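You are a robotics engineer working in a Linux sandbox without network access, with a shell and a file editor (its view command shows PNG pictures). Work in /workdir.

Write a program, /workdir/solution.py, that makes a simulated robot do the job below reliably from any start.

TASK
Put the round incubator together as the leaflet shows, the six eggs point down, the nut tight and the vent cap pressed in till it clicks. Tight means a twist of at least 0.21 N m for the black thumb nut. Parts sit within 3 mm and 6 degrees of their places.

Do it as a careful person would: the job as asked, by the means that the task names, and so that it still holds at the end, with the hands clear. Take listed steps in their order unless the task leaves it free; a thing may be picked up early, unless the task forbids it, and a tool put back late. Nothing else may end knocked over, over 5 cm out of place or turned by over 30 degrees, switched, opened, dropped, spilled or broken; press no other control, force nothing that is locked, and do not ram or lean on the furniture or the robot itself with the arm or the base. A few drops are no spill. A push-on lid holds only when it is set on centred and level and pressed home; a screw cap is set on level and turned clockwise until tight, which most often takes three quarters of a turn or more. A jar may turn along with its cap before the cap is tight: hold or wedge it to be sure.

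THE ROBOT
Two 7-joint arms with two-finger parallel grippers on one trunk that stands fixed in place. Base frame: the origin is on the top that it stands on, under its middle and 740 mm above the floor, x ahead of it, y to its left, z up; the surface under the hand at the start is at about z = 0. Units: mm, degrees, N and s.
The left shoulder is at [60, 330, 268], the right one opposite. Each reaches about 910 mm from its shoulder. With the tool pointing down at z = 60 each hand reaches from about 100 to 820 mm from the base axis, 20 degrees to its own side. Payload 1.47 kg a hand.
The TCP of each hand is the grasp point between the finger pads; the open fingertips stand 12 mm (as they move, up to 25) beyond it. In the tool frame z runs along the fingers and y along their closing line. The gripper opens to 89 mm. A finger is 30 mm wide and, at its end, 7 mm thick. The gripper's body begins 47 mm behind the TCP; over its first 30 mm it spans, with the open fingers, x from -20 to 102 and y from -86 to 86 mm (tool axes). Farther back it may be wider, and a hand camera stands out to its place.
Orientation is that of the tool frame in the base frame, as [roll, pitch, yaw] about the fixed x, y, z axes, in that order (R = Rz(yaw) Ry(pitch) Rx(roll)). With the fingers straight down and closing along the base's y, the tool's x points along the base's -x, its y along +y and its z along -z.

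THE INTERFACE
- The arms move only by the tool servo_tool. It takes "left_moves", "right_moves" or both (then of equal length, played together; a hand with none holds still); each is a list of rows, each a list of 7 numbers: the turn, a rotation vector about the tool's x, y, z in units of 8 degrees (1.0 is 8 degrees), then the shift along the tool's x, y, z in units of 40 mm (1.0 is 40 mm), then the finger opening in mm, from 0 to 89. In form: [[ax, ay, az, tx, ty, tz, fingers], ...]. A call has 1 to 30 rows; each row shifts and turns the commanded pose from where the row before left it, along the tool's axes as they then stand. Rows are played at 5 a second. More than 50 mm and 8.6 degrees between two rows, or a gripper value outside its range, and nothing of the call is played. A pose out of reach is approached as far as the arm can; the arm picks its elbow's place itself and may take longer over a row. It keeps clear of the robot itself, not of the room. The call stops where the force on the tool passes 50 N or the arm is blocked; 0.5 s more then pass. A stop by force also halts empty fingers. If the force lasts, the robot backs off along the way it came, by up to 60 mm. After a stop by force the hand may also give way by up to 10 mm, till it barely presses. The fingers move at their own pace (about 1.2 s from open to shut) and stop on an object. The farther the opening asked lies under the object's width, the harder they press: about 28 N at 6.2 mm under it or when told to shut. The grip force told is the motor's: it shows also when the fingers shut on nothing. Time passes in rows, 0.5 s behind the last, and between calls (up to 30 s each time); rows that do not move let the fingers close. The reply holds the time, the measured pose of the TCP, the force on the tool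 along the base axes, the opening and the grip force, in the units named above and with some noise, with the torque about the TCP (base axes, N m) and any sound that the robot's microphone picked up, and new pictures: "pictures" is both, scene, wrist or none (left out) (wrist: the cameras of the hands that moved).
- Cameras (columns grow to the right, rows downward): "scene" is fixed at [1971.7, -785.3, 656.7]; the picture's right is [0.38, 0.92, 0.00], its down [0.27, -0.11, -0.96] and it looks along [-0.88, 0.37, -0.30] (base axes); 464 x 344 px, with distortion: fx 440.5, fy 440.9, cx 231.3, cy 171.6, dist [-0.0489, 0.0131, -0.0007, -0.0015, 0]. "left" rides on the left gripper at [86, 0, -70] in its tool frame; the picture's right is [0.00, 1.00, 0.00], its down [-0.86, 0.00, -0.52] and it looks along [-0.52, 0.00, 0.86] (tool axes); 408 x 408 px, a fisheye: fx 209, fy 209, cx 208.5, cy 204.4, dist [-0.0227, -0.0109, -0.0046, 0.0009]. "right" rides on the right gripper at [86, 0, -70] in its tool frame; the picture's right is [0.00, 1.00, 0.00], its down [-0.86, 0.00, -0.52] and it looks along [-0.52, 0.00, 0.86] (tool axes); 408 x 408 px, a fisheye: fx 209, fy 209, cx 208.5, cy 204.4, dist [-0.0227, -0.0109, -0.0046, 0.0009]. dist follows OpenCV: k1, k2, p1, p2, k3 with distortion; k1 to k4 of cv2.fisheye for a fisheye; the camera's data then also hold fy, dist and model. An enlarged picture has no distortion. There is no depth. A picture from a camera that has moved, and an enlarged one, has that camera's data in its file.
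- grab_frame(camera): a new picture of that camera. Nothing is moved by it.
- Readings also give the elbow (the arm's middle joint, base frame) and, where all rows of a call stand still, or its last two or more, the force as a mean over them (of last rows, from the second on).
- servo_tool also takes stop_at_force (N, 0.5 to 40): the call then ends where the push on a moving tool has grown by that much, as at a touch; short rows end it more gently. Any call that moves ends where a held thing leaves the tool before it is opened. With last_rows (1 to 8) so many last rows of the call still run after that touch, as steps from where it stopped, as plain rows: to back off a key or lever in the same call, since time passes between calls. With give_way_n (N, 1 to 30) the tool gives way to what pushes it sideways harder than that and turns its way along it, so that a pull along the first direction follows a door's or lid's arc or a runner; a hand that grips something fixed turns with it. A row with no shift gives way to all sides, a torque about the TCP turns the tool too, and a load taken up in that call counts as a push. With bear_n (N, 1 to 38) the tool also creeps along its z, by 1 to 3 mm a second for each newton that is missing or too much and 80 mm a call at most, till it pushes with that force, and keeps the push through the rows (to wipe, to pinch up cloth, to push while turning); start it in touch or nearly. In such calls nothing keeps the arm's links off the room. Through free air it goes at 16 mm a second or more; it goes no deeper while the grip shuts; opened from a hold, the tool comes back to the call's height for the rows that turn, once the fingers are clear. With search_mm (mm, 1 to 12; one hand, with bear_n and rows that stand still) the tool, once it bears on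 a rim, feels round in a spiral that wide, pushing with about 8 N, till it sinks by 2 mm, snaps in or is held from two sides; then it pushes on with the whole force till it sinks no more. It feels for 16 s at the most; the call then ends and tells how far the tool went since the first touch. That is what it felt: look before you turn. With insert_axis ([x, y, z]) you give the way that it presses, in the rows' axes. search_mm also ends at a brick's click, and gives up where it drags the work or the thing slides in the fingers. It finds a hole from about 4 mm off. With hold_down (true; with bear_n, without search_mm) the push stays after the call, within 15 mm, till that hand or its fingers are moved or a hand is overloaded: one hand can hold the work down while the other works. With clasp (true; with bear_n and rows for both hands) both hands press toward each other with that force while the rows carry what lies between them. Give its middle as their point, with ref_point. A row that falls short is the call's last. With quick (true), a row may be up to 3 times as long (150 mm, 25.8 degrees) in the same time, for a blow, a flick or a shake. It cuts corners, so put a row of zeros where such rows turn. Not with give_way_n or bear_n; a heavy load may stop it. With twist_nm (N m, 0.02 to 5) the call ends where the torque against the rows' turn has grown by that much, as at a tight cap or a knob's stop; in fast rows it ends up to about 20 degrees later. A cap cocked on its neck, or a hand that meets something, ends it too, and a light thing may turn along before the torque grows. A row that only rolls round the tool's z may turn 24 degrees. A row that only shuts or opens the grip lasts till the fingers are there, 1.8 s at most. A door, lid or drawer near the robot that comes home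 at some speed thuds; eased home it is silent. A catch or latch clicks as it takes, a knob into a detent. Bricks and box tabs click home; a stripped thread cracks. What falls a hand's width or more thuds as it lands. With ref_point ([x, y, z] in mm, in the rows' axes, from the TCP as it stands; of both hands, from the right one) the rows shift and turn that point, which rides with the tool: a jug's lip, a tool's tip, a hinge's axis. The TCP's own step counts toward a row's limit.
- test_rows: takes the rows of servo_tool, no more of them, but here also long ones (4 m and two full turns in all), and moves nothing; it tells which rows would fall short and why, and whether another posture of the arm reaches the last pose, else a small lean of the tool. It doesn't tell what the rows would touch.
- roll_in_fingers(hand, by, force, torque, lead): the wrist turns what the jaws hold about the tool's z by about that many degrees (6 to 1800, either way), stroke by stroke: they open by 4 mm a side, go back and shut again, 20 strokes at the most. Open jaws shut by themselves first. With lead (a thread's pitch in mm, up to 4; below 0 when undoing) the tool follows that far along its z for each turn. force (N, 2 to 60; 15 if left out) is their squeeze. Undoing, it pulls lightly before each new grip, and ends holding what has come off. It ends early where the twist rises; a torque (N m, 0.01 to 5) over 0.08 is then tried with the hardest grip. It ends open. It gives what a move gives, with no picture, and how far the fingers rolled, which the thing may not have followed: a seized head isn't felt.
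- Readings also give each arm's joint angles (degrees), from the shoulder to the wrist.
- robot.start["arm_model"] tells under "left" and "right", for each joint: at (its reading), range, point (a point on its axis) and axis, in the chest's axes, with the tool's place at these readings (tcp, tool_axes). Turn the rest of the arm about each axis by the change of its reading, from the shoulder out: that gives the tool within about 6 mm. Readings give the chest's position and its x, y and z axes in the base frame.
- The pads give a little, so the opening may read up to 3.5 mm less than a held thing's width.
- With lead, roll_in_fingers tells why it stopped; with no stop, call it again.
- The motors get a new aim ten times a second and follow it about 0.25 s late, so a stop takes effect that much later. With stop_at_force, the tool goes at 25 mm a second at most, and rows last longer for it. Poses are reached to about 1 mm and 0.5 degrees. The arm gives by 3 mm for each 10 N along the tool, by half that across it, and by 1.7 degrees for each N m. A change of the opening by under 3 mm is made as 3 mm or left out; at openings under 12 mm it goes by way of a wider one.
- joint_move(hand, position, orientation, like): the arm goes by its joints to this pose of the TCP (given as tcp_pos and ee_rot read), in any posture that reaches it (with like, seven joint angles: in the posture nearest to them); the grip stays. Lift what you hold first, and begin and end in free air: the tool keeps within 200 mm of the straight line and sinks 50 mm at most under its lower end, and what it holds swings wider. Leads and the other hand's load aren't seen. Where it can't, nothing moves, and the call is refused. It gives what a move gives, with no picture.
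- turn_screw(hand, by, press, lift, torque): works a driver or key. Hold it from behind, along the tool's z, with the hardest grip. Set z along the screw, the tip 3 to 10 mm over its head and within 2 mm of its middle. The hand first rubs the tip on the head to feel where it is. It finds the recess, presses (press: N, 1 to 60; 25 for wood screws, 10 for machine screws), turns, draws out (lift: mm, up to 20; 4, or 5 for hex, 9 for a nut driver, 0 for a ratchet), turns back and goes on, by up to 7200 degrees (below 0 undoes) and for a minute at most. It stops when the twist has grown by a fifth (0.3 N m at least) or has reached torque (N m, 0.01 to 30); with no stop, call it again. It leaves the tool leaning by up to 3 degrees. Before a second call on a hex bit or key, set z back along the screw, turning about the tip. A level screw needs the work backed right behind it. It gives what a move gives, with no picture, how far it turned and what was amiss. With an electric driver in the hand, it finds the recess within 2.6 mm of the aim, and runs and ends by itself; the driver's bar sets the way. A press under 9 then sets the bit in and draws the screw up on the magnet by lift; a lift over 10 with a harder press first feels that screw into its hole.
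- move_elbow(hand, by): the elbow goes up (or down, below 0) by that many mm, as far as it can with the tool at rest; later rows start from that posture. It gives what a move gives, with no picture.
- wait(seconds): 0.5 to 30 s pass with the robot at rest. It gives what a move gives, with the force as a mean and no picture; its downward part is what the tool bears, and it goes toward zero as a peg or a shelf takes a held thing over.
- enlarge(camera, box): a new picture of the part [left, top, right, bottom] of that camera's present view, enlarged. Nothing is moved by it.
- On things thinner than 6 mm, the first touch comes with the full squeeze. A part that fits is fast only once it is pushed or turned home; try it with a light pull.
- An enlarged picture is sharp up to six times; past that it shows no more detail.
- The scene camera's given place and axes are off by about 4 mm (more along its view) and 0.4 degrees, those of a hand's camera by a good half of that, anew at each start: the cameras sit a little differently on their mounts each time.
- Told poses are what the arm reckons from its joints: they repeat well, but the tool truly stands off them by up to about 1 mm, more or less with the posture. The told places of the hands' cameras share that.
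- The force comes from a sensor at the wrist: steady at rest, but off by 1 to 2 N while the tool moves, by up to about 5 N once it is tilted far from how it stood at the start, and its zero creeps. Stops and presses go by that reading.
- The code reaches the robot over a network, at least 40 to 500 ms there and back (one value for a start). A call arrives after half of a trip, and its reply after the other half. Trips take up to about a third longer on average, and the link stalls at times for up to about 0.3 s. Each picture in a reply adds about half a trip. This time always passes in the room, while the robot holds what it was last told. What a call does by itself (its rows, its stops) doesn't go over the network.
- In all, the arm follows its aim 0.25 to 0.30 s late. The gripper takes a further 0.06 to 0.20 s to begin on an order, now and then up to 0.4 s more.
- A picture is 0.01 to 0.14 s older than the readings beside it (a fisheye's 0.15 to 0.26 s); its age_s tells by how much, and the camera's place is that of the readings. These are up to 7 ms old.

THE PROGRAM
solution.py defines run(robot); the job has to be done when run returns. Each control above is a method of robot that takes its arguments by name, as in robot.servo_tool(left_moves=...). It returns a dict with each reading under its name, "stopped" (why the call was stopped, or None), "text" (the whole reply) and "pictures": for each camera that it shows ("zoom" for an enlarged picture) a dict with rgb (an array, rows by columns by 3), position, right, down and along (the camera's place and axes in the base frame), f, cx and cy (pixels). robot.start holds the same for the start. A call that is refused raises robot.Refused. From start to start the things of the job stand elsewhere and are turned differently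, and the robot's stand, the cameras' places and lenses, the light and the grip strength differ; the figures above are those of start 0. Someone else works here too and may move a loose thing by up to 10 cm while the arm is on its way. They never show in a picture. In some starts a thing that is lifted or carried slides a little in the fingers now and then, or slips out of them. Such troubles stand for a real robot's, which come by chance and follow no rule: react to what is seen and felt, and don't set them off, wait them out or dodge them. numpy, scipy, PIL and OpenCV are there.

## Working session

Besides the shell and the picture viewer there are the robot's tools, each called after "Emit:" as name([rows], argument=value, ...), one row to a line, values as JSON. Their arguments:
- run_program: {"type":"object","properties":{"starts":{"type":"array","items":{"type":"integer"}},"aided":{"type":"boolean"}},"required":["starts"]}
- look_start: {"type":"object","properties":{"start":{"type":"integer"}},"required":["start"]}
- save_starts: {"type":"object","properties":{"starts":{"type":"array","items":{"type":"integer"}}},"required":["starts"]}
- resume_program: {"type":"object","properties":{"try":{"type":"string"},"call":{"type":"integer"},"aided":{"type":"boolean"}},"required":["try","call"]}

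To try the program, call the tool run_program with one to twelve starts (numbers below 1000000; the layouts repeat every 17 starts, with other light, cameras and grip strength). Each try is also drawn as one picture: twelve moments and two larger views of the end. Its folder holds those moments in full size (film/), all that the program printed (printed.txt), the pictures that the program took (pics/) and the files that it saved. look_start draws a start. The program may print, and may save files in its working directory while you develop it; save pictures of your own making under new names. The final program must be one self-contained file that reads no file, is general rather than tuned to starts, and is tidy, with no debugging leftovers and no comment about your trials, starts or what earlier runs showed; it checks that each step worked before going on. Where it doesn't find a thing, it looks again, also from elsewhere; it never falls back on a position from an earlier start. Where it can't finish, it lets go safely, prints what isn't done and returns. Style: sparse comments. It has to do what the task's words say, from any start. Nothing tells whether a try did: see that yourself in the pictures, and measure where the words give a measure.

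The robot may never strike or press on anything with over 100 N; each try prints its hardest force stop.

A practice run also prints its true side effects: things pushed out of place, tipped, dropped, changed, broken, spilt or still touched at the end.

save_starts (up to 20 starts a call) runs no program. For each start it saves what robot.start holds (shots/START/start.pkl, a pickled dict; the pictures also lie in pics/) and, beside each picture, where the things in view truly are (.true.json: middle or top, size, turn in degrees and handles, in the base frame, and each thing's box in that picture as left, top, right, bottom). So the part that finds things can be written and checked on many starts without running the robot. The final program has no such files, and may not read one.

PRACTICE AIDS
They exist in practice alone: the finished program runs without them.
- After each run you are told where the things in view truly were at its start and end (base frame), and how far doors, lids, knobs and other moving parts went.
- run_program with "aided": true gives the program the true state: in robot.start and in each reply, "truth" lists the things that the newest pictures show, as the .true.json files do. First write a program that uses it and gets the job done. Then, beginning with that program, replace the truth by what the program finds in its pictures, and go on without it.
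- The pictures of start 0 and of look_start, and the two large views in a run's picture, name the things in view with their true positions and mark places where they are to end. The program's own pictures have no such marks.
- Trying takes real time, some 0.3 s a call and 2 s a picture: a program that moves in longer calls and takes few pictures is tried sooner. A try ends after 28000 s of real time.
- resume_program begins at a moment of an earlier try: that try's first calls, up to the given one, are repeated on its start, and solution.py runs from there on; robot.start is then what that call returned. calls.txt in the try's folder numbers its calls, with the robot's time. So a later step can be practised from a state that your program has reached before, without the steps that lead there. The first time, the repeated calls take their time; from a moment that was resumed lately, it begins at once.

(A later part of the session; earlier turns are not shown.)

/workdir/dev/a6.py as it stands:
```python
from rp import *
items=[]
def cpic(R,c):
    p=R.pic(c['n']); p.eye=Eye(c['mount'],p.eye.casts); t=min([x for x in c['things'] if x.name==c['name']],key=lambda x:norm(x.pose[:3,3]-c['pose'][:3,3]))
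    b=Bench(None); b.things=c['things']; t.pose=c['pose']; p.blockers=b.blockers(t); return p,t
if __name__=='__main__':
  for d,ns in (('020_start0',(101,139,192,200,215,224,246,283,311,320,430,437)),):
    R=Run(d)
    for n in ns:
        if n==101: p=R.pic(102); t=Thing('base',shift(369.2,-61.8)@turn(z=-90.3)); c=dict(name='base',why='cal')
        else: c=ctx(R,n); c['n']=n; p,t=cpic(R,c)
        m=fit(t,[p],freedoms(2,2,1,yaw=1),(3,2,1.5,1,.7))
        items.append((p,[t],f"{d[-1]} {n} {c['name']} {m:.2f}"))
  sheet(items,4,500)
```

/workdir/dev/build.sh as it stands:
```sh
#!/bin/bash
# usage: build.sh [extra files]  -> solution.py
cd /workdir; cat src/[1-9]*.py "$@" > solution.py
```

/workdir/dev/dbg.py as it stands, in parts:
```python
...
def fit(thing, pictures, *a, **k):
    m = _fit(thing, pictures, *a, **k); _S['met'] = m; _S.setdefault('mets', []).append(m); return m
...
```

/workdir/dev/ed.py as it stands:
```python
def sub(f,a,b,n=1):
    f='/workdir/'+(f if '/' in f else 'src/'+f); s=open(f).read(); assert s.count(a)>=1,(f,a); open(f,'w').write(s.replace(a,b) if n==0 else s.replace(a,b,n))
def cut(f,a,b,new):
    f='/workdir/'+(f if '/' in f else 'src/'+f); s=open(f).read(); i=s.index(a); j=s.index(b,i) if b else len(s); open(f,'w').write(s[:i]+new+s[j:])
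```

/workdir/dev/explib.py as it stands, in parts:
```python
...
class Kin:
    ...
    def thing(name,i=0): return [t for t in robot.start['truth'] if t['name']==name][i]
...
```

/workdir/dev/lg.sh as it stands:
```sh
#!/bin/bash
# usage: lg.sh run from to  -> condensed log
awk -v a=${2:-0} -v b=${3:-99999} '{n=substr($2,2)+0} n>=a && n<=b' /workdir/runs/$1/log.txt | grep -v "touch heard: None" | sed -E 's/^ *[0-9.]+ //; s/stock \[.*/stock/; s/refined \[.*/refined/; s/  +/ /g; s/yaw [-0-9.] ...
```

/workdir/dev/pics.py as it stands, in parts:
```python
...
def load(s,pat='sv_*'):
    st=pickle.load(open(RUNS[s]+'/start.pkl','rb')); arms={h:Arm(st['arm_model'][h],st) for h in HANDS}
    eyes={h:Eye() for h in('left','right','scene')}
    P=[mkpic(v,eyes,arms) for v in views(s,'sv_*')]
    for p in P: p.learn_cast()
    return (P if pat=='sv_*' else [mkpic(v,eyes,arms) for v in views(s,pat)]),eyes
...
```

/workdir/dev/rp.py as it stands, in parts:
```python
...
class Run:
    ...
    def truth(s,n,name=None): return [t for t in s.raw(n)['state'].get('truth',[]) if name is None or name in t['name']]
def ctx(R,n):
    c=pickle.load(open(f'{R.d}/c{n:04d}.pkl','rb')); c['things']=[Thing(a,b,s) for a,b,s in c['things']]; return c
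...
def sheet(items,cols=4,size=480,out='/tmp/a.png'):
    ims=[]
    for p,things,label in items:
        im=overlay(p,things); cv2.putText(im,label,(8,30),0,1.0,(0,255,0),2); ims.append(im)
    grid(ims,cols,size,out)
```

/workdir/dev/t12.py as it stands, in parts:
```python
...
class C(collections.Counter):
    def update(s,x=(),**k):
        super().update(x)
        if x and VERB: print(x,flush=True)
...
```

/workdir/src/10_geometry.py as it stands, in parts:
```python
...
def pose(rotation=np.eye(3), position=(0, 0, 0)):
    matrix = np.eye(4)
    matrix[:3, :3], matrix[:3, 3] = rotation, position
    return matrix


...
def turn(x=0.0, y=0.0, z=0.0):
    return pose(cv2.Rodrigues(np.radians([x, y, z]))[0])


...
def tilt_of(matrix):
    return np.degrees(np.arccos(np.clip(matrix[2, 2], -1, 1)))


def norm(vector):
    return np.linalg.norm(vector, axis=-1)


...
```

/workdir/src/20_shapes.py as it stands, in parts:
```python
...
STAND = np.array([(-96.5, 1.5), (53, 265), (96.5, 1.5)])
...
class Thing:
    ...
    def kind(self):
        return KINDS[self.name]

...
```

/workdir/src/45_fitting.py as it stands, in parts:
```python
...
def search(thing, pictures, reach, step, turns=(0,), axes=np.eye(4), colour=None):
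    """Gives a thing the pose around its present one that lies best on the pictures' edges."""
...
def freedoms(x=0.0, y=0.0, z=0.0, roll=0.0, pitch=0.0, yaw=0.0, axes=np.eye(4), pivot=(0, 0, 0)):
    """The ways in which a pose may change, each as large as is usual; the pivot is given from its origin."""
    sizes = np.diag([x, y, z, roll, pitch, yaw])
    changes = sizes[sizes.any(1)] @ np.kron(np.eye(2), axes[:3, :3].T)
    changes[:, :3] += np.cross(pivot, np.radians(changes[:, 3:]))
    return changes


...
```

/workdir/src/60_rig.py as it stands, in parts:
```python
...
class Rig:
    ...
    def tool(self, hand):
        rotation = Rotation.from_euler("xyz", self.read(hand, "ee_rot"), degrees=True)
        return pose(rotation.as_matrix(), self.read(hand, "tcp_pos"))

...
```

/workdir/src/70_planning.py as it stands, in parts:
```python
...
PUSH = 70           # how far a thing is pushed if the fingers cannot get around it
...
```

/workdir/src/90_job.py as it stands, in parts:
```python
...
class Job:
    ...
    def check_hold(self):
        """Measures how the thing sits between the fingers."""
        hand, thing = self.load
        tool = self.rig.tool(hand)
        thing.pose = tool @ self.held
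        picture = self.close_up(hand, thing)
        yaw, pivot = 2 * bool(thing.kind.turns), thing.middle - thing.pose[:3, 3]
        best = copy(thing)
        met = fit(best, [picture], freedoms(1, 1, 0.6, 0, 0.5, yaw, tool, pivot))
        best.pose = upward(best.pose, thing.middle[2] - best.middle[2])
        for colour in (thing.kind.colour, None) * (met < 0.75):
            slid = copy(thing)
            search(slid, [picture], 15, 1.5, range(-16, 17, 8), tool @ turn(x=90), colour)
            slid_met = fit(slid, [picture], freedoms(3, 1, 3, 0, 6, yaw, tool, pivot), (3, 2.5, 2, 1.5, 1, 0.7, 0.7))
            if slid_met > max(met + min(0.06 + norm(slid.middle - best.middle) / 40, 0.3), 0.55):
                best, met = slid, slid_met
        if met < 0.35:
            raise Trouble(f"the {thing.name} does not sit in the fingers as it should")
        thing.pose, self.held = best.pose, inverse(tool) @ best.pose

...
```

```bash
cd /workdir; dev/lg.sh 064_start319 | cut -c1-200
```

```text
#0 book pot True
#0 !! no plan [('pot', array([405.9 , -70.35, 21.09]))]
#0 PUSH pot [405.9 -70.35 21.09] ('right', array([ 440.9 , -130.97, 21.09]))
#9 examine 1 pot 0.84 [ 444.3 -132.2 21.2] tilt 90.3 moved [ 7.94 -13.35 21.23]
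#9 glimpse pot True [ 444.3 -132.2 21.2] tilt 90.3 
#23 any_way pot 0.77 from [ 433.94 -125.45 24.5 ] middle [ 436.63 -124.49 20.5 ] [ 430.3 -113.7 20.5] tilt 90.0 
#23 examine 6 pot 0.69 [ 430.4 -113.7 21.1] tilt 90.0 moved [-3.57 11.73 21.09]
#23 book pot False
#23 find_near pot 45 True [ 430.4 -113.7 21.1] tilt 90.0 
#23 find_again pot [ 430.4 -113.7 21.1] tilt 90.0 
#23 PLAN pot left [ 430.4 -113.7 21.1] tilt 90.0 lean 0 heading -60 -> [ 429.2 -146.3 21.1] tilt 90.0 relay
#29 examine 1 pot 0.87 [ 428.8 -114.1 21.2] tilt 90.2 moved [-1.55 -0.39 0.08]
#41 examine 4 pot 0.86 [ 428.6 -113.9 21.2] tilt 90.2 moved [-0.18 0.2 0.01]
#41 book pot False
#41 take False 88.8 0.0
#41 PLAN pot left [ 428.6 -113.9 21.2] tilt 90.2 lean 0 heading -60 -> [ 429.2 -146.3 21.2] tilt 90.2 relay
#44 examine 5 pot 0.86 [ 428.6 -113.9 21.2] tilt 90.2 moved [-0.02 -0.03 0.01]
#47 measure pot [0.92 0.92] [ 428.6 -114.2 21.2] tilt 90.2 moved [-0.04 -0.23 0. ]
#48 take True 41.2 16.3
#49 truth water pot [440.0, -140.0, 48.0] tilt 90 
#50 hold [0.95] [-0.68 -0.17 -0. 0. 0.22 0. ] width 41.2
#52 truth water pot [441.0, -140.0, 25.0] tilt 90 
#56 truth water pot [441.0, -141.0, 21.0] tilt 90 
#56 lower [ 0.83 -0.65 -0.08] [0.1 0.5 0.6]
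#58 PLAN pot left [ 430. -147. 21.2] tilt 90.2 lean 30 heading 30 -> [ 620. -120. 0.] tilt 0.0 relay
#61 examine 1 pot 0.89 [ 429.8 -147. 21.1] tilt 90.1 moved [-0.2 -0.01 -0.05]
#75 examine 4 pot 0.85 [ 429.6 -147.2 21.1] tilt 90.1 moved [-0.22 -0.21 0.02]
#75 book pot False
#75 take False 88.8 0.1
#75 PLAN pot right [ 429.6 -147.2 21.1] tilt 90.1 lean 0 heading 31 -> [ 446.4 -150.7 21.1] tilt 90.1 relay
#81 examine 1 pot 0.86 [ 431.8 -146.2 21.1] tilt 90.1 moved [ 2.2 0.98 -0. ]
#93 examine 4 pot 0.85 [ 431.3 -146.2 21.1] tilt 90.1 moved [-0.49 0.01 -0.02]
#93 book pot False
#93 take False 88.8 0.1
#93 PLAN pot right [ 431.3 -146.2 21.1] tilt 90.1 lean 0 heading 31 -> [ 446.4 -150.8 21.1] tilt 90.1 relay
#96 examine 5 pot 0.86 [ 431.4 -146.2 21.1] tilt 90.1 moved [ 0.06 -0.03 0.01]
#99 measure pot [0.92 0.92] [ 431.5 -146.5 21.1] tilt 90.1 moved [ 0.11 -0.28 0. ]
#100 take True 40.7 15.8
#102 hold [0.96] [-0.66 0.76 0.01 -0. -0.25 0. ] width 40.7
#108 lower [ 0.15 -0.01 0.05] [ 0. -0.1 0.3]
#110 PLAN pot right [ 446.5 -150.8 21.1] tilt 90.1 lean 39 heading -239 -> [ 620. -120. 0.] tilt 0.0 relay
#113 examine 1 pot 0.88 [ 447.4 -150.2 21.1] tilt 89.9 moved [ 0.84 0.52 -0.04]
#128 examine 4 pot 0.87 [ 447.2 -150.4 21.1] tilt 90.1 moved [-0.18 -0.16 0.05]
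#128 book pot False
#128 take False 88.8 0.1
#128 PLAN pot right [ 447.2 -150.4 21.1] tilt 90.1 lean 39 heading -239 -> [ 620. -120. 0.] tilt 0.0 relay
#131 examine 5 pot 0.87 [ 447.3 -150.5 21.1] tilt 90.1 moved [ 0.13 -0.06 -0.01]
#134 measure pot [0.89 0.89] [ 447.4 -150.5 21.1] tilt 90.1 moved [ 0.06 -0.02 0. ]
#135 take True 41.6 22.0
#136 truth water pot [621.0, -119.0, 40.0] tilt 0 
#137 hold [0.3 0.59 0.59] [0. 0. 0. 0. 0. 0.] width 41.6
#137 !! mount the pot does not sit in the fingers as it should
#138 truth water pot [574.0, -132.0, 75.0] tilt 0 
#139 truth water pot [574.0, -132.0, 388.0] tilt 0 
#140 truth water pot [365.0, -384.0, 379.0] tilt 54 
#140 END real 323
```

```bash
cd /workdir/dev; cat > a32.py <<'EOF'
from a6 import *
R0=Run('063_start319'); R=Run.__new__(Run); R.__dict__.update(R0.__dict__); R.d='/workdir/runs/064_start319'
c=ctx(R,137); c['n']=137; p,t=cpic(R,c); print(t.pose[:3,3],tilt_of(t.pose),R.truth(137,'pot'))
a=copy(t); tool=p.tool; print(fit(a,[p],freedoms(1,1,.6,0,.5,0,tool,t.middle-t.pose[:3,3])),a.pose[:3,3])
s=copy(t); search(s,[p],15,1.5,range(-16,17,8),tool@turn(x=90),None); print(fit(s,[p],freedoms(3,1,3,0,6,0,tool,t.middle-t.pose[:3,3]),(3,2.5,2,1.5,1,.7,.7)),s.pose[:3,3],tilt_of(s.pose))
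sheet([(p,[],'raw'),(p,[t],'expected'),(p,[s],'slid')],3,500)
EOF
python a32.py
```

```text
[ 620.9  -119.45   28.31] 0.16540847542639184 [{'name': 'water pot', 'centre': [621.0, -119.0, 40.0], 'size': [42.0, 42.0, 25.0], 'yaw': -160.0, 'tilt': 0, 'foot_top_z': [28.0, 53.0]}, {'name': 'water pot', 'centre': [534.0, 6.0, 27.0], 'size': [42.0, 42.0, 25.0], 'yaw': -65.0, 'tilt': 0, 'foot_top_z': [14.0, 39.0]}, {'name': 'water pot', 'centre': [444.0, 2.0, 27.0], 'size': [42.0, 42.0, 25.0], 'yaw': 105.0, 'tilt': 0, 'foot_top_z': [14.0, 39.0]}]
0.3046029027047697 [ 621.15 -121.58   27.69]
0.5889109124952471 [ 628.31 -117.13   16.93] 13.777802571697102
```

View /tmp/a.png

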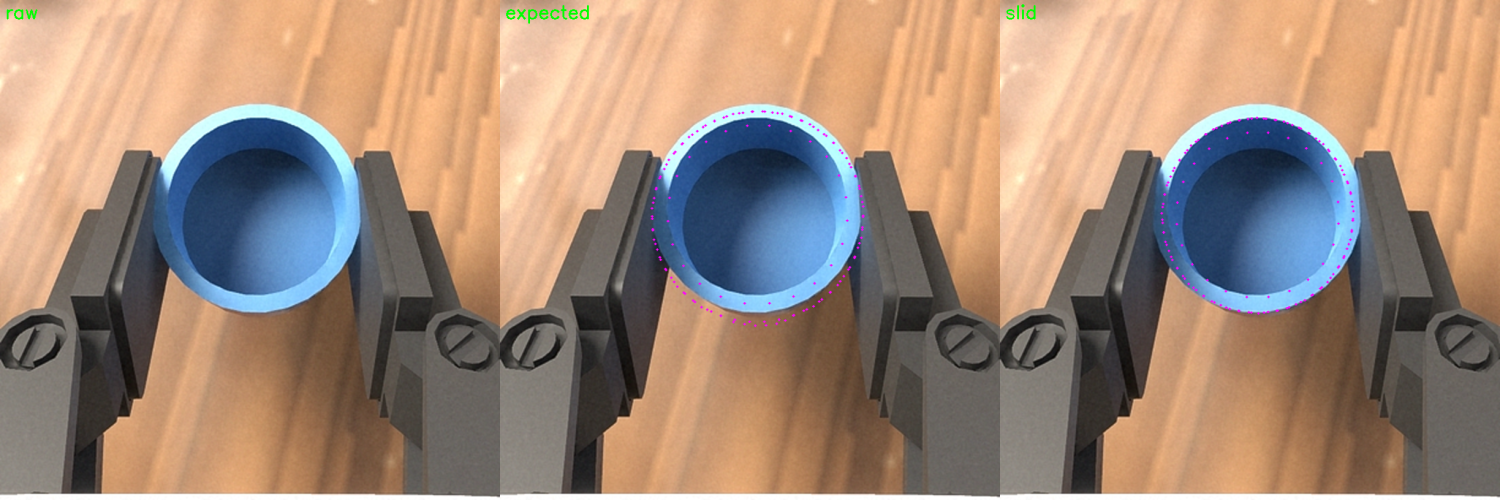

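```bash
cd /workdir; python - <<'EOF'
import sys; sys.path.insert(0,'dev')
from ed import *
sub('90_job.py','''        for colour in (thing.kind.colour, None) * (met < 0.75):
            slid = copy(thing)
            search(slid, [picture], 15, 1.5, range(-16, 17, 8), tool @ turn(x=90), colour)
''','''        sweeps = [(15, 1.5, range(-16, 17, 8), tool @ turn(x=90), colour) for colour in (thing.kind.colour, None)]
        for sweep in [*sweeps, (4, 0.8)] * (met < 0.75):
            slid = copy(thing)
            search(slid, [picture], *sweep)
''')
EOF
cd dev; cat >> a32.py <<'EOF'
s=copy(t); search(s,[p],4,.8); print(fit(s,[p],freedoms(3,1,3,0,6,0,tool,t.middle-t.pose[:3,3]),(3,2.5,2,1.5,1,.7,.7)),s.pose[:3,3],tilt_of(s.pose))
EOF
python a32.py | tail -1; cd ..; dev/build.sh dev/dbg.py
```

```text
0.9197348558330356 [ 623.11 -118.64   27.84] 1.330970908740779
```

Emit:
run_program(starts=[222,223,224,225,226,227], aided=true)

```text
start 222: the program ran to its end; ended at 1106 s after 621 calls; force stops 0; side effects: none; picture: runs/065_start222/film.png
truly, at the start (base frame, mm): round incubator base middle [474.0, 48.0, 46.0], turned 180.0 degrees; water pot middle [687.0, 176.0, 13.0], turned -77.0 degrees; water pot middle [605.0, -39.0, 13.0], turned -179.0 degrees; water pot middle [618.0, 110.0, 13.0], turned 161.0 degrees; egg carousel middle [796.0, -38.0, 17.0], turned 121.0 degrees; hatching egg middle [648.0, -46.0, 21.0], turned -64.0 degrees; hatching egg middle [97.0, 103.0, 27.0], turned 49.0 degrees; hatching egg middle [151.0, 216.0, 27.0], turned 109.0 degrees; hatching egg middle [311.0, 156.0, 32.0], turned 176.0 degrees; hatching egg middle [415.0, 266.0, 27.0], turned -23.0 degrees; hatching egg middle [297.0, 225.0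, 27.0], turned -80.0 degrees; clear dome middle [277.0, -36.0, 48.0], turned -150.0 degrees; black thumb nut middle [713.0, 355.0, 9.0], turned 148.0 degrees; vent cap middle [810.0, 127.0, 13.0], turned 0.0 degrees; hatching egg holder middle [242.0, 132.0, 13.0], turned 174.0 degrees
truly, at the end (base frame, mm): round incubator base middle [474.0, 48.0, 46.0], turned 180.0 degrees; egg carousel middle [474.0, 40.0, 59.0], turned 180.0 degrees; hatching egg middle [503.0, -11.0, 73.0], turned -142.0 degrees; hatching egg middle [445.0, -11.0, 73.0], turned 49.0 degrees; hatching egg middle [416.0, 40.0, 73.0], turned 174.0 degrees; hatching egg middle [445.0, 89.0, 73.0], turned -127.0 degrees; hatching egg middle [503.0, 90.0, 73.0], turned 2.0 degrees; hatching egg middle [532.0, 40.0, 73.0], turned -80.0 degrees; clear dome middle [474.0, 39.0, 96.0], turned -136.0 degrees; black thumb nut middle [474.0, 40.0, 85.0], turned 99.0 degrees; vent cap middle [474.0, 39.0, 146.0], turned -16.0 degrees
the base is not where it was expected
twist 0.37
The incubator is put together.

start 223: the program ran to its end; ended at 960 s after 490 calls; force stops 0; side effects: none; picture: runs/065_start223/film.png
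truly, at the start (base frame, mm): round incubator base middle [480.0, 53.0, 46.0], turned -180.0 degrees; water pot middle [502.0, 239.0, 13.0], turned 1.0 degrees; water pot middle [719.0, 87.0, 13.0], turned -44.0 degrees; water pot middle [816.0, 228.0, 13.0], turned 125.0 degrees; egg carousel middle [765.0, -65.0, 17.0], turned 94.0 degrees; hatching egg middle [372.0, 294.0, 27.0], turned 133.0 degrees; hatching egg middle [258.0, 60.0, 31.0], turned -180.0 degrees; hatching egg middle [256.0, 223.0, 27.0], turned 22.0 degrees; hatching egg middle [520.0, -99.0, 27.0], turned -21.0 degrees; hatching egg middle [84.0, 176.0, 27.0], turned 172.0 degrees; hatching egg middle [259.0, 290.0, 27.0], turned -88.0 degrees; clear dome middle [260.0, -90.0, 48.0], turned -180.0 degrees; black thumb nut middle [644.0, 101.0, 9.0], turned -101.0 degrees; vent cap middle [843.0, 138.0, 13.0], turned -120.0 degrees; leaflet middle [426.0, -307.0, 133.0], turned -178.0 degrees; hatching egg holder middle [257.0, 93.0, 13.0], turned -180.0 degrees
truly, at the end (base frame, mm): round incubator base middle [480.0, 53.0, 46.0], turned 180.0 degrees; egg carousel middle [480.0, 45.0, 59.0], turned 120.0 degrees; hatching egg middle [510.0, 94.0, 73.0], turned 149.0 degrees; hatching egg middle [423.0, 45.0, 73.0], turned -166.0 degrees; hatching egg middle [539.0, 44.0, 73.0], turned 21.0 degrees; hatching egg middle [451.0, -5.0, 73.0], turned -22.0 degrees; hatching egg middle [509.0, -6.0, 73.0], turned 113.0 degrees; hatching egg middle [452.0, 95.0, 73.0], turned -28.0 degrees; clear dome middle [480.0, 44.0, 96.0], turned 179.0 degrees; black thumb nut middle [480.0, 45.0, 85.0], turned -123.0 degrees; vent cap middle [480.0, 44.0, 146.0], turned -134.0 degrees; leaflet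 middle [426.0, -307.0, 133.0], turned -178.0 degrees
the carousel is not where it was expected
the base is not where it was expected
twist 0.36
The incubator is put together.

start 224: the program ran to its end; ended at 921 s after 479 calls; force stops 0; side effects: none; picture: runs/065_start224/film.png
truly, at the start (base frame, mm): round incubator base middle [430.0, 53.0, 46.0], turned -180.0 degrees; water pot middle [610.0, 189.0, 13.0], turned 73.0 degrees; water pot middle [825.0, 29.0, 13.0], turned -91.0 degrees; water pot middle [756.0, 196.0, 13.0], turned -143.0 degrees; egg carousel middle [649.0, 7.0, 17.0], turned -176.0 degrees; hatching egg middle [318.0, 234.0, 27.0], turned 72.0 degrees; hatching egg middle [415.0, 215.0, 27.0], turned 39.0 degrees; hatching egg middle [226.0, 311.0, 27.0], turned -21.0 degrees; hatching egg middle [367.0, -99.0, 27.0], turned -168.0 degrees; hatching egg middle [247.0, 216.0, 27.0], turned 28.0 degrees; hatching egg middle [50.0, 98.0, 27.0], turned -168.0 degrees; clear dome middle [210.0, -90.0, 48.0], turned -180.0 degrees; black thumb nut middle [786.0, -62.0, 9.0], turned 159.0 degrees; vent cap middle [469.0, -155.0, 13.0], turned 9.0 degrees; leaflet middle [405.0, -305.0, 133.0], turned -178.0 degrees; hatching egg holder middle [195.0, 100.0, 13.0], turned -180.0 degrees
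truly, at the end (base frame, mm): round incubator base middle [430.0, 53.0, 46.0], turned -180.0 degrees; water pot middle [475.0, 20.0, 27.0], turned 58.0 degrees; water pot middle [384.0, 19.0, 27.0], turned -60.0 degrees; water pot middle [430.0, 97.0, 27.0], turned 157.0 degrees; egg carousel middle [430.0, 45.0, 59.0], turned -180.0 degrees; hatching egg middle [459.0, 96.0, 73.0], turned 102.0 degrees; hatching egg middle [402.0, 96.0, 73.0], turned 23.0 degrees; hatching egg middle [373.0, 45.0, 73.0], turned -125.0 degrees; hatching egg middle [402.0, -6.0, 73.0], turned -152.0 degrees; hatching egg middle [489.0, 45.0, 73.0], turned 29.0 degrees; hatching egg middle [460.0, -5.0, 73.0], turned -168.0 degrees; clear dome middle [431.0, 45.0, 96.0], turned 165.0 degrees; black thumb nut middle [430.0, 45.0, 85.0], turned 171.0 degrees; vent cap middle [431.0, 45.0, 146.0], turned 25.0 degrees; leaflet middle [405.0, -305.0, 133.0], turned -178.0 degrees
the base is not where it was expected
twist 0.37
The incubator is put together.

start 225: the program ran to its end; ended at 928 s after 453 calls; force stops 0; side effects: none; picture: runs/065_start225/film.png
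truly, at the start (base frame, mm): round incubator base middle [430.0, 53.0, 46.0], turned -180.0 degrees; water pot middle [456.0, 252.0, 13.0], turned 32.0 degrees; water pot middle [797.0, 97.0, 13.0], turned -179.0 degrees; water pot middle [871.0, 164.0, 13.0], turned -24.0 degrees; egg carousel middle [657.0, -79.0, 17.0], turned 175.0 degrees; hatching egg middle [429.0, -134.0, 27.0], turned 58.0 degrees; hatching egg middle [215.0, 322.0, 27.0], turned 36.0 degrees; hatching egg middle [129.0, 67.0, 31.0], turned 180.0 degrees; hatching egg middle [378.0, 215.0, 27.0], turned -148.0 degrees; hatching egg middle [356.0, 300.0, 27.0], turned 61.0 degrees; hatching egg middle [55.0, 91.0, 27.0], turned -169.0 degrees; clear dome middle [210.0, -98.0, 48.0], turned -174.0 degrees; black thumb nut middle [659.0, 75.0, 9.0], turned -3.0 degrees; vent cap middle [598.0, 79.0, 13.0], turned -73.0 degrees; leaflet middle [430.0, -319.0, 133.0], turned -180.0 degrees; hatching egg holder middle [195.0, 100.0, 13.0], turned 180.0 degrees
truly, at the end (base frame, mm): round incubator base middle [430.0, 53.0, 46.0], turned 180.0 degrees; egg carousel middle [430.0, 46.0, 59.0], turned 180.0 degrees; hatching egg middle [401.0, -4.0, 73.0], turned 73.0 degrees; hatching egg middle [372.0, 45.0, 73.0], turned -68.0 degrees; hatching egg middle [459.0, -5.0, 73.0], turned -120.0 degrees; hatching egg middle [401.0, 96.0, 73.0], turned -164.0 degrees; hatching egg middle [459.0, 96.0, 73.0], turned 76.0 degrees; hatching egg middle [488.0, 45.0, 73.0], turned -138.0 degrees; clear dome middle [430.0, 46.0, 96.0], turned 171.0 degrees; black thumb nut middle [430.0, 45.0, 85.0], turned -19.0 degrees; vent cap middle [430.0, 46.0, 146.0], turned -73.0 degrees; leaflet middle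 [430.0, -319.0, 133.0], turned -180.0 degrees
twist 0.4
The incubator is put together.

start 226: the program ran to its end; ended at 971 s after 492 calls; force stops 0; side effects: none; picture: runs/065_start226/film.png
truly, at the start (base frame, mm): round incubator base middle [480.0, 53.0, 46.0], turned -180.0 degrees; water pot middle [357.0, 218.0, 13.0], turned -73.0 degrees; water pot middle [572.0, 261.0, 13.0], turned -156.0 degrees; water pot middle [746.0, 133.0, 13.0], turned 8.0 degrees; egg carousel middle [823.0, -28.0, 17.0], turned -67.0 degrees; hatching egg middle [459.0, -96.0, 27.0], turned 11.0 degrees; hatching egg middle [475.0, 278.0, 27.0], turned -92.0 degrees; hatching egg middle [224.0, 338.0, 27.0], turned 115.0 degrees; hatching egg middle [306.0, 129.0, 31.0], turned -179.0 degrees; hatching egg middle [131.0, 141.0, 27.0], turned 84.0 degrees; hatching egg middle [403.0, 292.0, 27.0], turned 27.0 degrees; clear dome middle [250.0, -95.0, 48.0], turned 172.0 degrees; black thumb nut middle [848.0, 125.0, 9.0], turned 61.0 degrees; vent cap middle [647.0, 156.0, 13.0], turned 19.0 degrees; hatching egg holder middle [240.0, 95.0, 13.0], turned -179.0 degrees; leaflet middle [590.0, -253.0, 133.0], turned 180.0 degrees
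truly, at the end (base frame, mm): round incubator base middle [480.0, 53.0, 46.0], turned 180.0 degrees; egg carousel middle [480.0, 45.0, 59.0], turned -60.0 degrees; hatching egg middle [451.0, -5.0, 73.0], turned 9.0 degrees; hatching egg middle [510.0, 95.0, 73.0], turned -78.0 degrees; hatching egg middle [509.0, -6.0, 73.0], turned -5.0 degrees; hatching egg middle [452.0, 96.0, 73.0], turned -180.0 degrees; hatching egg middle [423.0, 46.0, 73.0], turned 117.0 degrees; hatching egg middle [539.0, 45.0, 73.0], turned -4.0 degrees; clear dome middle [480.0, 46.0, 96.0], turned 172.0 degrees; black thumb nut middle [480.0, 45.0, 85.0], turned 31.0 degrees; vent cap middle [480.0, 46.0, 146.0], turned 4.0 degrees; leaflet middle [590.0, -253.0, 133.0], turned 180.0 degrees
twist 0.36
the fingers did not get around the egg
The incubator is put together.

start 227: the program ran to its end; ended at 1204 s after 642 calls; force stops 0; side effects: none; picture: runs/065_start227/film.png
truly, at the start (base frame, mm): round incubator base middle [435.0, 84.0, 46.0], turned -172.0 degrees; water pot middle [595.0, 241.0, 13.0], turned 170.0 degrees; water pot middle [502.0, -128.0, 13.0], turned 63.0 degrees; water pot middle [898.0, 190.0, 13.0], turned -161.0 degrees; egg carousel middle [654.0, -11.0, 17.0], turned 179.0 degrees; hatching egg middle [412.0, -94.0, 27.0], turned 115.0 degrees; hatching egg middle [171.0, 58.0, 31.0], turned 179.0 degrees; hatching egg middle [350.0, 323.0, 27.0], turned -56.0 degrees; hatching egg middle [238.0, 122.0, 31.0], turned 179.0 degrees; hatching egg middle [177.0, 303.0, 27.0], turned -39.0 degrees; hatching egg middle [256.0, 319.0, 27.0], turned -48.0 degrees; clear dome middle [210.0, -90.0, 48.0], turned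 -180.0 degrees; black thumb nut middle [781.0, 136.0, 9.0], turned -108.0 degrees; vent cap middle [669.0, 275.0, 13.0], turned 100.0 degrees; hatching egg holder middle [172.0, 91.0, 13.0], turned 179.0 degrees; leaflet middle [857.0, 8.0, 149.0], turned 46.0 degrees
truly, at the end (base frame, mm): round incubator base middle [434.0, 84.0, 46.0], turned -173.0 degrees; egg carousel middle [436.0, 76.0, 59.0], turned -173.0 degrees; hatching egg middle [401.0, 122.0, 73.0], turned 96.0 degrees; hatching egg middle [413.0, 23.0, 73.0], turned -173.0 degrees; hatching egg middle [459.0, 129.0, 73.0], turned -34.0 degrees; hatching egg middle [378.0, 69.0, 73.0], turned -173.0 degrees; hatching egg middle [471.0, 30.0, 74.0], turned -17.0 degrees; hatching egg middle [494.0, 84.0, 73.0], turned -71.0 degrees; clear dome middle [436.0, 76.0, 96.0], turned 172.0 degrees; black thumb nut middle [435.0, 76.0, 85.0], turned -148.0 degrees; vent cap middle [436.0, 76.0, 146.0], turned 78.0 degrees
the pot is not where it was expected
twist 0.38
the right hand did not get through: stopped in row 8 (right hand): the held thing left the tool; the commanded pose is now the measured one
The incubator is put together.
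```

```bash
cd /workdir; cat > dev/sm.sh <<'EOF'
#!/bin/bash
# condensed summary of runs: troubles, relays, final tilts
for d in "$@"; do echo "== $d"; dev/lg.sh $(basename $d) | grep -E "!!|relay|STAND|PUSH|FAILED|find_again|END" | cut -c1-170; done
EOF
chmod +x dev/sm.sh; dev/sm.sh runs/065_*; cat > dev/fin.py <<'EOF'
# last true state of each part relative to the base axis, from the pictures' truth
import sys,glob,pickle,numpy as np
for d in sys.argv[1:]:
    last={}
    fs=sorted(glob.glob(d+'/p[0-9]*.pkl'))
    for f in fs[::-1]:
        T=pickle.load(open(f,'rb'))['state'].get('truth') or []
        for t in T:
            L=last.setdefault(t['name'],[])
            n={'hatching egg':6,'water pot':3}.get(t['name'],1)
            if len(L)<n and not any(np.linalg.norm(np.subtract(t['centre'],x['centre']))<15 for x in L): L.append(t)
    print(d,{k:[(int(x['centre'][2]),x['tilt']) for x in v] for k,v in last.items() if k not in('hatching egg holder','round incubator base')}, 'leaflet',[(x['centre'],x['yaw']) for x in last.get('leaflet',[])])
EOF
python dev/fin.py runs/065_*
```

```text
== runs/065_start222
#69 STAND 173 [ 796.3 -246.3 16.9] tilt 4.8 ('right', array([ 0., 53., 265.]), 51, '[ 796.3 -346.3 0. ] tilt 0.0 ')
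#194 measure FAILED base [0. 0.]
#195 !! mount the base is not where it was expected
#195 ONWARD [ 420. -240. 0.] tilt 0.0 relay
#219 find_again base [474. 40.1 0. ] tilt 0.0 
#300 find_again nut [472.2 36.6 76. ] tilt 0.0 
#450 PLAN egg left [631.6 -67. 17. ] tilt 81.8 lean 28 heading 52 -> [ 640. -100. 0.] tilt 0.0 relay
#471 PLAN egg left [630.4 -69.1 17.7] tilt 83.2 lean 28 heading 52 -> [ 640. -100. 0.] tilt 0.0 relay
#570 STAND 49 [ 799.4 -343.3 -0.4] tilt 0.8 ('right', array([ 0., 53., 265.]), 52, '[ 796.3 -246.3 0. ] tilt 0.0 ')
#621 END real 1437
== runs/065_start223
#143 measure FAILED carousel [0.15 0.17]
#143 !! take the carousel is not where it was expected
#163 find_again carousel [712.9 -24.7 0. ] tilt 0.0 
#175 measure FAILED base [0. 0.27]
#176 !! mount the base is not where it was expected
#176 ONWARD [560. 300. 0.] tilt 0.0 relay
#204 find_again base [479.3 44.2 0. ] tilt 0.0 
#278 find_again nut [481.5 44.4 76. ] tilt 0.0 
#490 END real 1286
== runs/065_start224
#117 PLAN pot left [825.5 29. 0. ] tilt 0.0 lean 45 heading -15 -> [680. 180. 0.] tilt 0.0 relay
#169 measure FAILED base [0.43 0.43]
#170 !! mount the base is not where it was expected
#170 ONWARD [620. 220. 0.] tilt 0.0 relay
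#198 find_again base [430.5 44.4 0. ] tilt 0.0 
#283 find_again nut [430.5 47.3 76. ] tilt 0.0 
#479 END real 1249
== runs/065_start225
#111 PLAN pot left [867.7 163.7 0. ] tilt 0.0 lean 45 heading -15 -> [680. 180. 0.] tilt 0.0 relay
#232 find_again nut [428.4 42.3 76. ] tilt 0.0 
#351 PLAN egg left [55.9 89.5 0. ] tilt 0.0 lean 45 heading -180 -> [320. 240. 0.] tilt 0.0 relay
#453 END real 1249
== runs/065_start226
#132 PLAN carousel left [824.7 -28. 0. ] tilt 0.0 lean 60 heading -37 -> [680. 300. 0.] tilt 0.0 relay
#224 find_again nut [481.1 43.7 76. ] tilt 0.0 
#396 !! take the fingers did not get around the egg
#492 END real 1315
== runs/065_start227
#69 STAND 412 [841.1 22.8 16.1] tilt 9.8 ('right', array([ -0., 53., 265.]), 48, '[ 861.1 -197.2 0. ] tilt 0.0 ')
#127 measure FAILED pot [0.13 0.15]
#127 !! take the pot is not where it was expected
#145 find_again pot [ 580.5 -170.3 0. ] tilt 0.0 
#189 PLAN pot left [896.2 186.8 0. ] tilt 0.0 lean 60 heading -15 -> [660. 160. 0.] tilt 0.0 relay
#312 find_again nut [435.2 74.8 76. ] tilt 0.0 
#324 !! mount the right hand did not get through: stopped in row 8 (right hand): the held thing left the tool
#345 find_again egg [ 351.7 -210. 15.2] tilt 81.4 
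#460 PLAN egg right [ 351.7 -210. 15.2] tilt 81.4 lean 0 heading -8 -> [ 423.7 -193.1 16.8] tilt 81.4 relay
#479 PLAN egg right [ 424.7 -192.9 16.8] tilt 81.4 lean 36 heading 82 -> [ 440. -180. 0.] tilt 0.0 relay
#499 PLAN egg right [ 424.7 -194.1 17. ] tilt 81.8 lean 36 heading 83 -> [ 440. -180. 0.] tilt 0.0 relay
#590 STAND 49 [ 860. -195.7 1. ] tilt 1.2 ('right', array([ 0., 53., 265.]), 53, '[831.1 22.8 0. ] tilt 0.0 ')
#642 END real 1519
runs/065_start222 {'water pot': [(27, 0), (27, 0), (27, 0)], 'egg carousel': [(59, 0)], 'hatching egg': [(73, 0), (73, 0), (73, 0), (73, 0), (73, 0), (73, 0)], 'clear dome': [(96, 0)], 'black thumb nut': [(85, 0)], 'vent cap': [(146, 0)], 'leaflet': [(133, 0)]} leaflet [([796.0, -246.0, 133.0], 135.0)]
runs/065_start223 {'water pot': [(27, 0), (27, 0), (27, 0)], 'egg carousel': [(59, 0)], 'hatching egg': [(73, 0), (73, 0), (73, 0), (73, 0), (73, 0), (73, 0)], 'clear dome': [(96, 0)], 'black thumb nut': [(85, 0)], 'vent cap': [(147, 0)], 'leaflet': [(133, 0)]} leaflet [([426.0, -307.0, 133.0], -178.0)]
runs/065_start224 {'water pot': [(27, 0), (27, 0), (27, 0)], 'egg carousel': [(59, 0)], 'hatching egg': [(73, 0), (73, 0), (73, 1), (73, 0), (73, 0), (73, 0)], 'clear dome': [(96, 0)], 'black thumb nut': [(85, 0)], 'vent cap': [(147, 0)], 'leaflet': [(133, 0)]} leaflet [([405.0, -305.0, 133.0], -178.0)]
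runs/065_start225 {'water pot': [(27, 0), (27, 0), (27, 0)], 'egg carousel': [(59, 0)], 'hatching egg': [(73, 0), (73, 0), (73, 0), (73, 0), (73, 0), (73, 0)], 'clear dome': [(96, 0)], 'black thumb nut': [(85, 0)], 'vent cap': [(147, 0)], 'leaflet': [(133, 0)]} leaflet [([430.0, -319.0, 133.0], -180.0)]
runs/065_start226 {'water pot': [(27, 0), (27, 0), (27, 0)], 'egg carousel': [(59, 0)], 'hatching egg': [(73, 0), (73, 0), (73, 0), (73, 0), (73, 0), (73, 0)], 'clear dome': [(96, 0)], 'black thumb nut': [(85, 0)], 'vent cap': [(147, 0)], 'leaflet': [(133, 0)]} leaflet [([590.0, -253.0, 133.0], 180.0)]
runs/065_start227 {'water pot': [(27, 0), (27, 0), (27, 0)], 'egg carousel': [(59, 0)], 'hatching egg': [(73, 0), (73, 0), (73, 0), (73, 0), (74, 5), (73, 0)], 'clear dome': [(96, 0)], 'black thumb nut': [(85, 0)], 'vent cap': [(146, 0)], 'leaflet': [(133, 0)]} leaflet [([832.0, 22.0, 133.0], 46.0)]
```

```bash
cd /workdir; dev/lg.sh 065_start222 180 225; echo; dev/lg.sh 065_start223 163 215;echo;  dev/lg.sh 065_start224 160 210; echo; dev/lg.sh 065_start226 385 410; echo; dev/lg.sh 065_start227 312 640 | grep -E "measure egg|truth hatching|lower|book" | awk '/tilt [1-9]/ || /lower/' | cut -c1-130 | head -70
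```

```text
#181 measure pot [0.98 0.98] [473.5 90.7 13.5] tilt 0.1 moved [0.25 0.23 0. ]
#181 PLAN carousel right [796. -37.9 0. ] tilt 0.0 lean 24 heading 31 -> [472.4 38.7 42. ] tilt 0.0 final
#187 examine 1 carousel 0.93 [795.9 -36.8 0. ] tilt 0.0 moved [-0.11 1.08 0. ]
#190 measure carousel [0.89 0.89] [795.5 -36.7 0. ] tilt 0.0 moved [-0.4 0.09 0. ]
#191 take True 29.4 27.0
#192 truth egg carousel [473.0, 39.0, 131.0] tilt 0 
#193 hold [0.86] [ 0.47 -0.44 0.21 -0. 0.01 -0.02] width 29.4
#194 measure FAILED base [0. 0.]
#195 find_base False [472.4 38.7 0. ] tilt 0.0 
#195 !! mount the base is not where it was expected
#195 ONWARD [ 420. -240. 0.] tilt 0.0 relay
#196 hold [0.87] [0.04 0.11 0.02 0. 0.02 0. ] width 29.4
#197 truth egg carousel [419.0, -241.0, 59.0] tilt 0 
#198 hold [0.84] [ 0.39 -0.16 0.18 0. -0.17 -0.16] width 29.4
#200 truth egg carousel [420.0, -241.0, 17.0] tilt 0 
#200 lower [-0.19 -0.11 4.91] [-0.2 -0.2 -0.8]
#206 find_base True [473.5 42.6 0. ] tilt 0.0 
#219 find_again base [474. 40.1 0. ] tilt 0.0 
#219 PLAN carousel right [ 419.8 -240.1 0. ] tilt 0.0 lean 0 heading -15 -> [474. 40.1 42. ] tilt 0.0 final
#224 examine 1 carousel 0.89 [ 419.6 -240.7 0. ] tilt 0.0 moved [-0.25 -0.57 0. ]

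#163 any_way carousel 0.78 from [711.86 -25.42 2. ] middle [712.85 -24.69 1.46] [712.8 -24.7 -0.5] tilt 0.1 
#163 examine 6 carousel 0.78 [712.9 -24.7 0. ] tilt 0.0 moved [1.03 0.74 0. ]
#163 book carousel False
#163 find_near carousel 45 True [712.9 -24.7 0. ] tilt 0.0 
#163 find_again carousel [712.9 -24.7 0. ] tilt 0.0 
#163 PLAN carousel right [712.9 -24.7 0. ] tilt 0.0 lean 24 heading 3 -> [480.7 45.7 42. ] tilt 0.0 final
#168 examine 4 carousel 0.92 [713. -24.7 0. ] tilt 0.0 moved [ 0.07 -0. 0. ]
#171 measure carousel [0.88 0.88] [713. -23.8 0. ] tilt 0.0 moved [ 0.05 0.84 -0. ]
#172 take True 29.6 18.4
#173 truth egg carousel [481.0, 46.0, 130.0] tilt 1 
#174 hold [0.83] [ 0.69 -0.25 0.31 -0. 0.5 -0. ] width 29.6
#175 measure FAILED base [0. 0.27]
#176 find_base False [480.7 45.7 0. ] tilt 0.0 
#176 !! mount the base is not where it was expected
#176 ONWARD [560. 300. 0.] tilt 0.0 relay
#177 hold [0.84] [-0.02 0.14 -0.01 -0. 0.02 0.01] width 29.6
#178 truth egg carousel [561.0, 301.0, 66.0] tilt 0 
#179 hold [0.84] [ 0.09 -0.21 0.04 -0. -0.04 -0.04] width 29.6
#181 truth egg carousel [560.0, 301.0, 22.0] tilt 0 
#185 truth egg carousel [561.0, 301.0, 17.0] tilt 0 
#185 lower [ 0.54 1.2 -0.42] [-0.9 -0.5 1. ]
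#191 find_base True [478. 43.9 0. ] tilt 0.0 
#204 find_again base [479.3 44.2 0. ] tilt 0.0 
#204 PLAN carousel left [560.5 301.2 0. ] tilt 0.0 lean 0 heading -15 -> [479.3 44.2 42. ] tilt 0.0 final
#210 examine 1 carousel 0.91 [562.3 301.6 0. ] tilt 0.0 moved [1.78 0.44 0. ]
#213 measure carousel [0.92 0.92] [562.6 301.9 0. ] tilt 0.0 moved [0.28 0.29 0. ]
#214 take True 29.6 17.6
#215 truth egg carousel [478.0, 44.0, 131.0] tilt 0 

#162 examine 1 carousel 0.93 [650. 6.4 0. ] tilt 0.0 moved [-0.89 -1.31 0. ]
#165 measure carousel [0.94 0.94] [649.6 6.6 0. ] tilt 0.0 moved [-0.41 0.19 0. ]
#166 take True 29.6 16.9
#167 truth egg carousel [428.0, 45.0, 131.0] tilt 0 
#168 hold [0.91] [ 0.47 1.06 0.1 -0. 0.1 0.05] width 29.6
#169 measure FAILED base [0.43 0.43]
#170 find_base False [430.3 44.5 0. ] tilt 0.0 
#170 !! mount the base is not where it was expected
#170 ONWARD [620. 220. 0.] tilt 0.0 relay
#171 hold [0.91] [ 0.17 -0.11 0.04 -0. 0.02 -0. ] width 29.6
#172 truth egg carousel [620.0, 220.0, 65.0] tilt 0 
#173 hold [0.92] [-0.8 0.09 -0.17 0. 0.01 -0.07] width 29.6
#175 truth egg carousel [620.0, 220.0, 22.0] tilt 0 
#179 truth egg carousel [620.0, 220.0, 17.0] tilt 0 
#179 lower [ 0.33 -0.31 0.3 ] [ 0. -0.5 -0.2]
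#185 find_base True [430.2 44.7 0. ] tilt 0.0 
#198 find_again base [430.5 44.4 0. ] tilt 0.0 
#198 PLAN carousel left [620.3 219.7 0. ] tilt 0.0 lean 0 heading -15 -> [430.5 44.4 42. ] tilt 0.0 final
#203 examine 1 carousel 0.93 [620.8 219.4 0. ] tilt 0.0 moved [ 0.46 -0.24 0. ]
#206 measure carousel [0.94 0.94] [620.5 219.8 0. ] tilt 0.0 moved [-0.29 0.31 0. ]
#207 take True 29.6 18.1
#209 hold [0.91] [ 0.7 0.96 -0. 0. 0.2 0.07] width 29.6
#210 measure base [0.65 0.65] [430.2 44.4 -0. ] tilt 0.0 moved [-0.25 -0.02 -0. ]

#388 examine 4 egg 0.93 [419.3 42.9 46.3] tilt 7.2 moved [ 0.03 -2.1 -0.36]
#388 book egg False
#388 take False 88.5 0.1
#388 PLAN egg left [419.3 42.9 46.3] tilt 7.2 lean 17 heading -76 -> [421.8 44.3 46. ] tilt 0.0 final
#393 examine 5 egg 0.93 [419.3 43. 46.1] tilt 7.3 moved [-0.07 0.08 -0.12]
#396 measure egg [0.94 0.94] [419. 43.2 46.1] tilt 7.3 moved [-0.29 0.19 0. ]
#396 !! take the fingers did not get around the egg
#396 PLAN egg right [419. 43.2 46.1] tilt 7.3 lean 7 heading 59 -> [421.8 44.3 46. ] tilt 0.0 final
#402 examine 1 egg 0.9 [420.3 43.2 46.6] tilt 8.0 moved [1.34 0.02 0.43]

#322 truth hatching egg [412.0, -80.0, 60.0] tilt 1 
#324 truth hatching egg [399.0, -60.0, 22.0] tilt 102 
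#325 truth hatching egg [335.0, -164.0, 21.0] tilt 82 
#326 truth hatching egg [324.0, -207.0, 21.0] tilt 84 
#354 measure egg [0.91 0.91] [236.6 122.9 3.7] tilt 1.8 moved [-0.31 0.04 -0. ]
#356 truth hatching egg [284.0, 82.0, 65.0] tilt 2 
#358 truth hatching egg [377.0, 67.0, 112.0] tilt 2 
#362 truth hatching egg [378.0, 70.0, 89.0] tilt 1 
#366 truth hatching egg [378.0, 69.0, 74.0] tilt 1 
#366 lower [-0.29 -0.02 0.12] [0.4 0.4 0.6]
#369 measure egg [0.9 0.9] [378.8 69.5 46. ] tilt 2.7 moved [2.03 0.75 0.03]
#379 truth hatching egg [501.0, 204.0, 68.0] tilt 1 
#381 truth hatching egg [458.0, 130.0, 110.0] tilt 1 
#388 lower [ 0.71 -0.21 -0. ] [0.5 0.3 0.9]
#391 measure egg [0.93 0.93] [457.2 128.9 46. ] tilt 1.7 moved [-0.61 -0.26 0.01]
#399 measure egg [0.87 0.87] [169.6 58.2 3.8] tilt 1.0 moved [-0.14 0.27 0. ]
#401 truth hatching egg [292.0, 36.0, 63.0] tilt 1 
#403 truth hatching egg [412.0, 22.0, 110.0] tilt 1 
#407 truth hatching egg [414.0, 22.0, 90.0] tilt 1 
#409 truth hatching egg [413.0, 23.0, 73.0] tilt 1 
#409 lower [-0.49 0.33 -0.27] [0.9 0.3 0.7]
#412 measure egg [0.94 0.94] [411.8 24.1 46. ] tilt 2.4 moved [0.14 0.94 0.02]
#428 truth hatching egg [494.0, 83.0, 89.0] tilt 1 
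#432 truth hatching egg [494.0, 84.0, 74.0] tilt 1 
#432 lower [0.41 0.16 0.48] [0.1 1.1 0.5]
#446 truth hatching egg [314.0, 180.0, 54.0] tilt 1 
#451 truth hatching egg [470.0, 29.0, 116.0] tilt 6 
#453 truth hatching egg [471.0, 30.0, 90.0] tilt 6 
#457 truth hatching egg [470.0, 30.0, 74.0] tilt 6 
#457 lower [-0.1 -0.07 -0.26] [ 0.4 0.1 -0.1]
#460 measure egg [0.97 0.97] [471.7 30.1 46. ] tilt 1.7 moved [ 0.96 -0.13 0.01]
#468 measure egg [0.83 0.83] [ 350.9 -210.1 18.1] tilt 84.0 moved [-0.63 0. 0. ]
#470 truth hatching egg [420.0, -221.0, 51.0] tilt 82 
#473 truth hatching egg [419.0, -220.0, 25.0] tilt 81 
#477 truth hatching egg [420.0, -220.0, 20.0] tilt 81 
#477 lower [ 0.9 0.17 -0.13] [ 1. 0.1 -0.1]
#478 truth hatching egg [421.0, -222.0, 21.0] tilt 84 
#507 measure egg [0.86 0.86] [ 424.5 -194.1 16.7] tilt 81.3 moved [-0.23 -0.02 0. ]
#509 truth hatching egg [440.0, -182.0, 59.0] tilt 3 
#511 truth hatching egg [439.0, -180.0, 59.0] tilt 7 
#512 truth hatching egg [439.0, -180.0, 31.0] tilt 7 
#513 truth hatching egg [440.0, -179.0, 34.0] tilt 7 
#516 truth hatching egg [439.0, -179.0, 28.0] tilt 7 
#516 lower [-0.99 0.16 0.25] [ 0.7 0.3 -2.1]
#517 truth hatching egg [439.0, -176.0, 27.0] tilt 1 
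#526 truth hatching egg [296.0, 75.0, 60.0] tilt 1 
#528 truth hatching egg [401.0, 122.0, 109.0] tilt 1 
#532 truth hatching egg [400.0, 123.0, 90.0] tilt 1 
#536 truth hatching egg [400.0, 122.0, 73.0] tilt 1 
#536 lower [-0.28 0.13 0.3 ] [ 1.1 -0.1 0.3]
#539 measure egg [0.9 0.9] [403. 122. 46.] tilt 3.0 moved [ 2.1 -0.88 0.04]
#557 lower [ 0.11 0.19 -0.2 ] [ 1. -0.2 -1.9]
#577 lower [ 0.76 -0.02 -0.4 ] [0.8 0.5 0.9]
```

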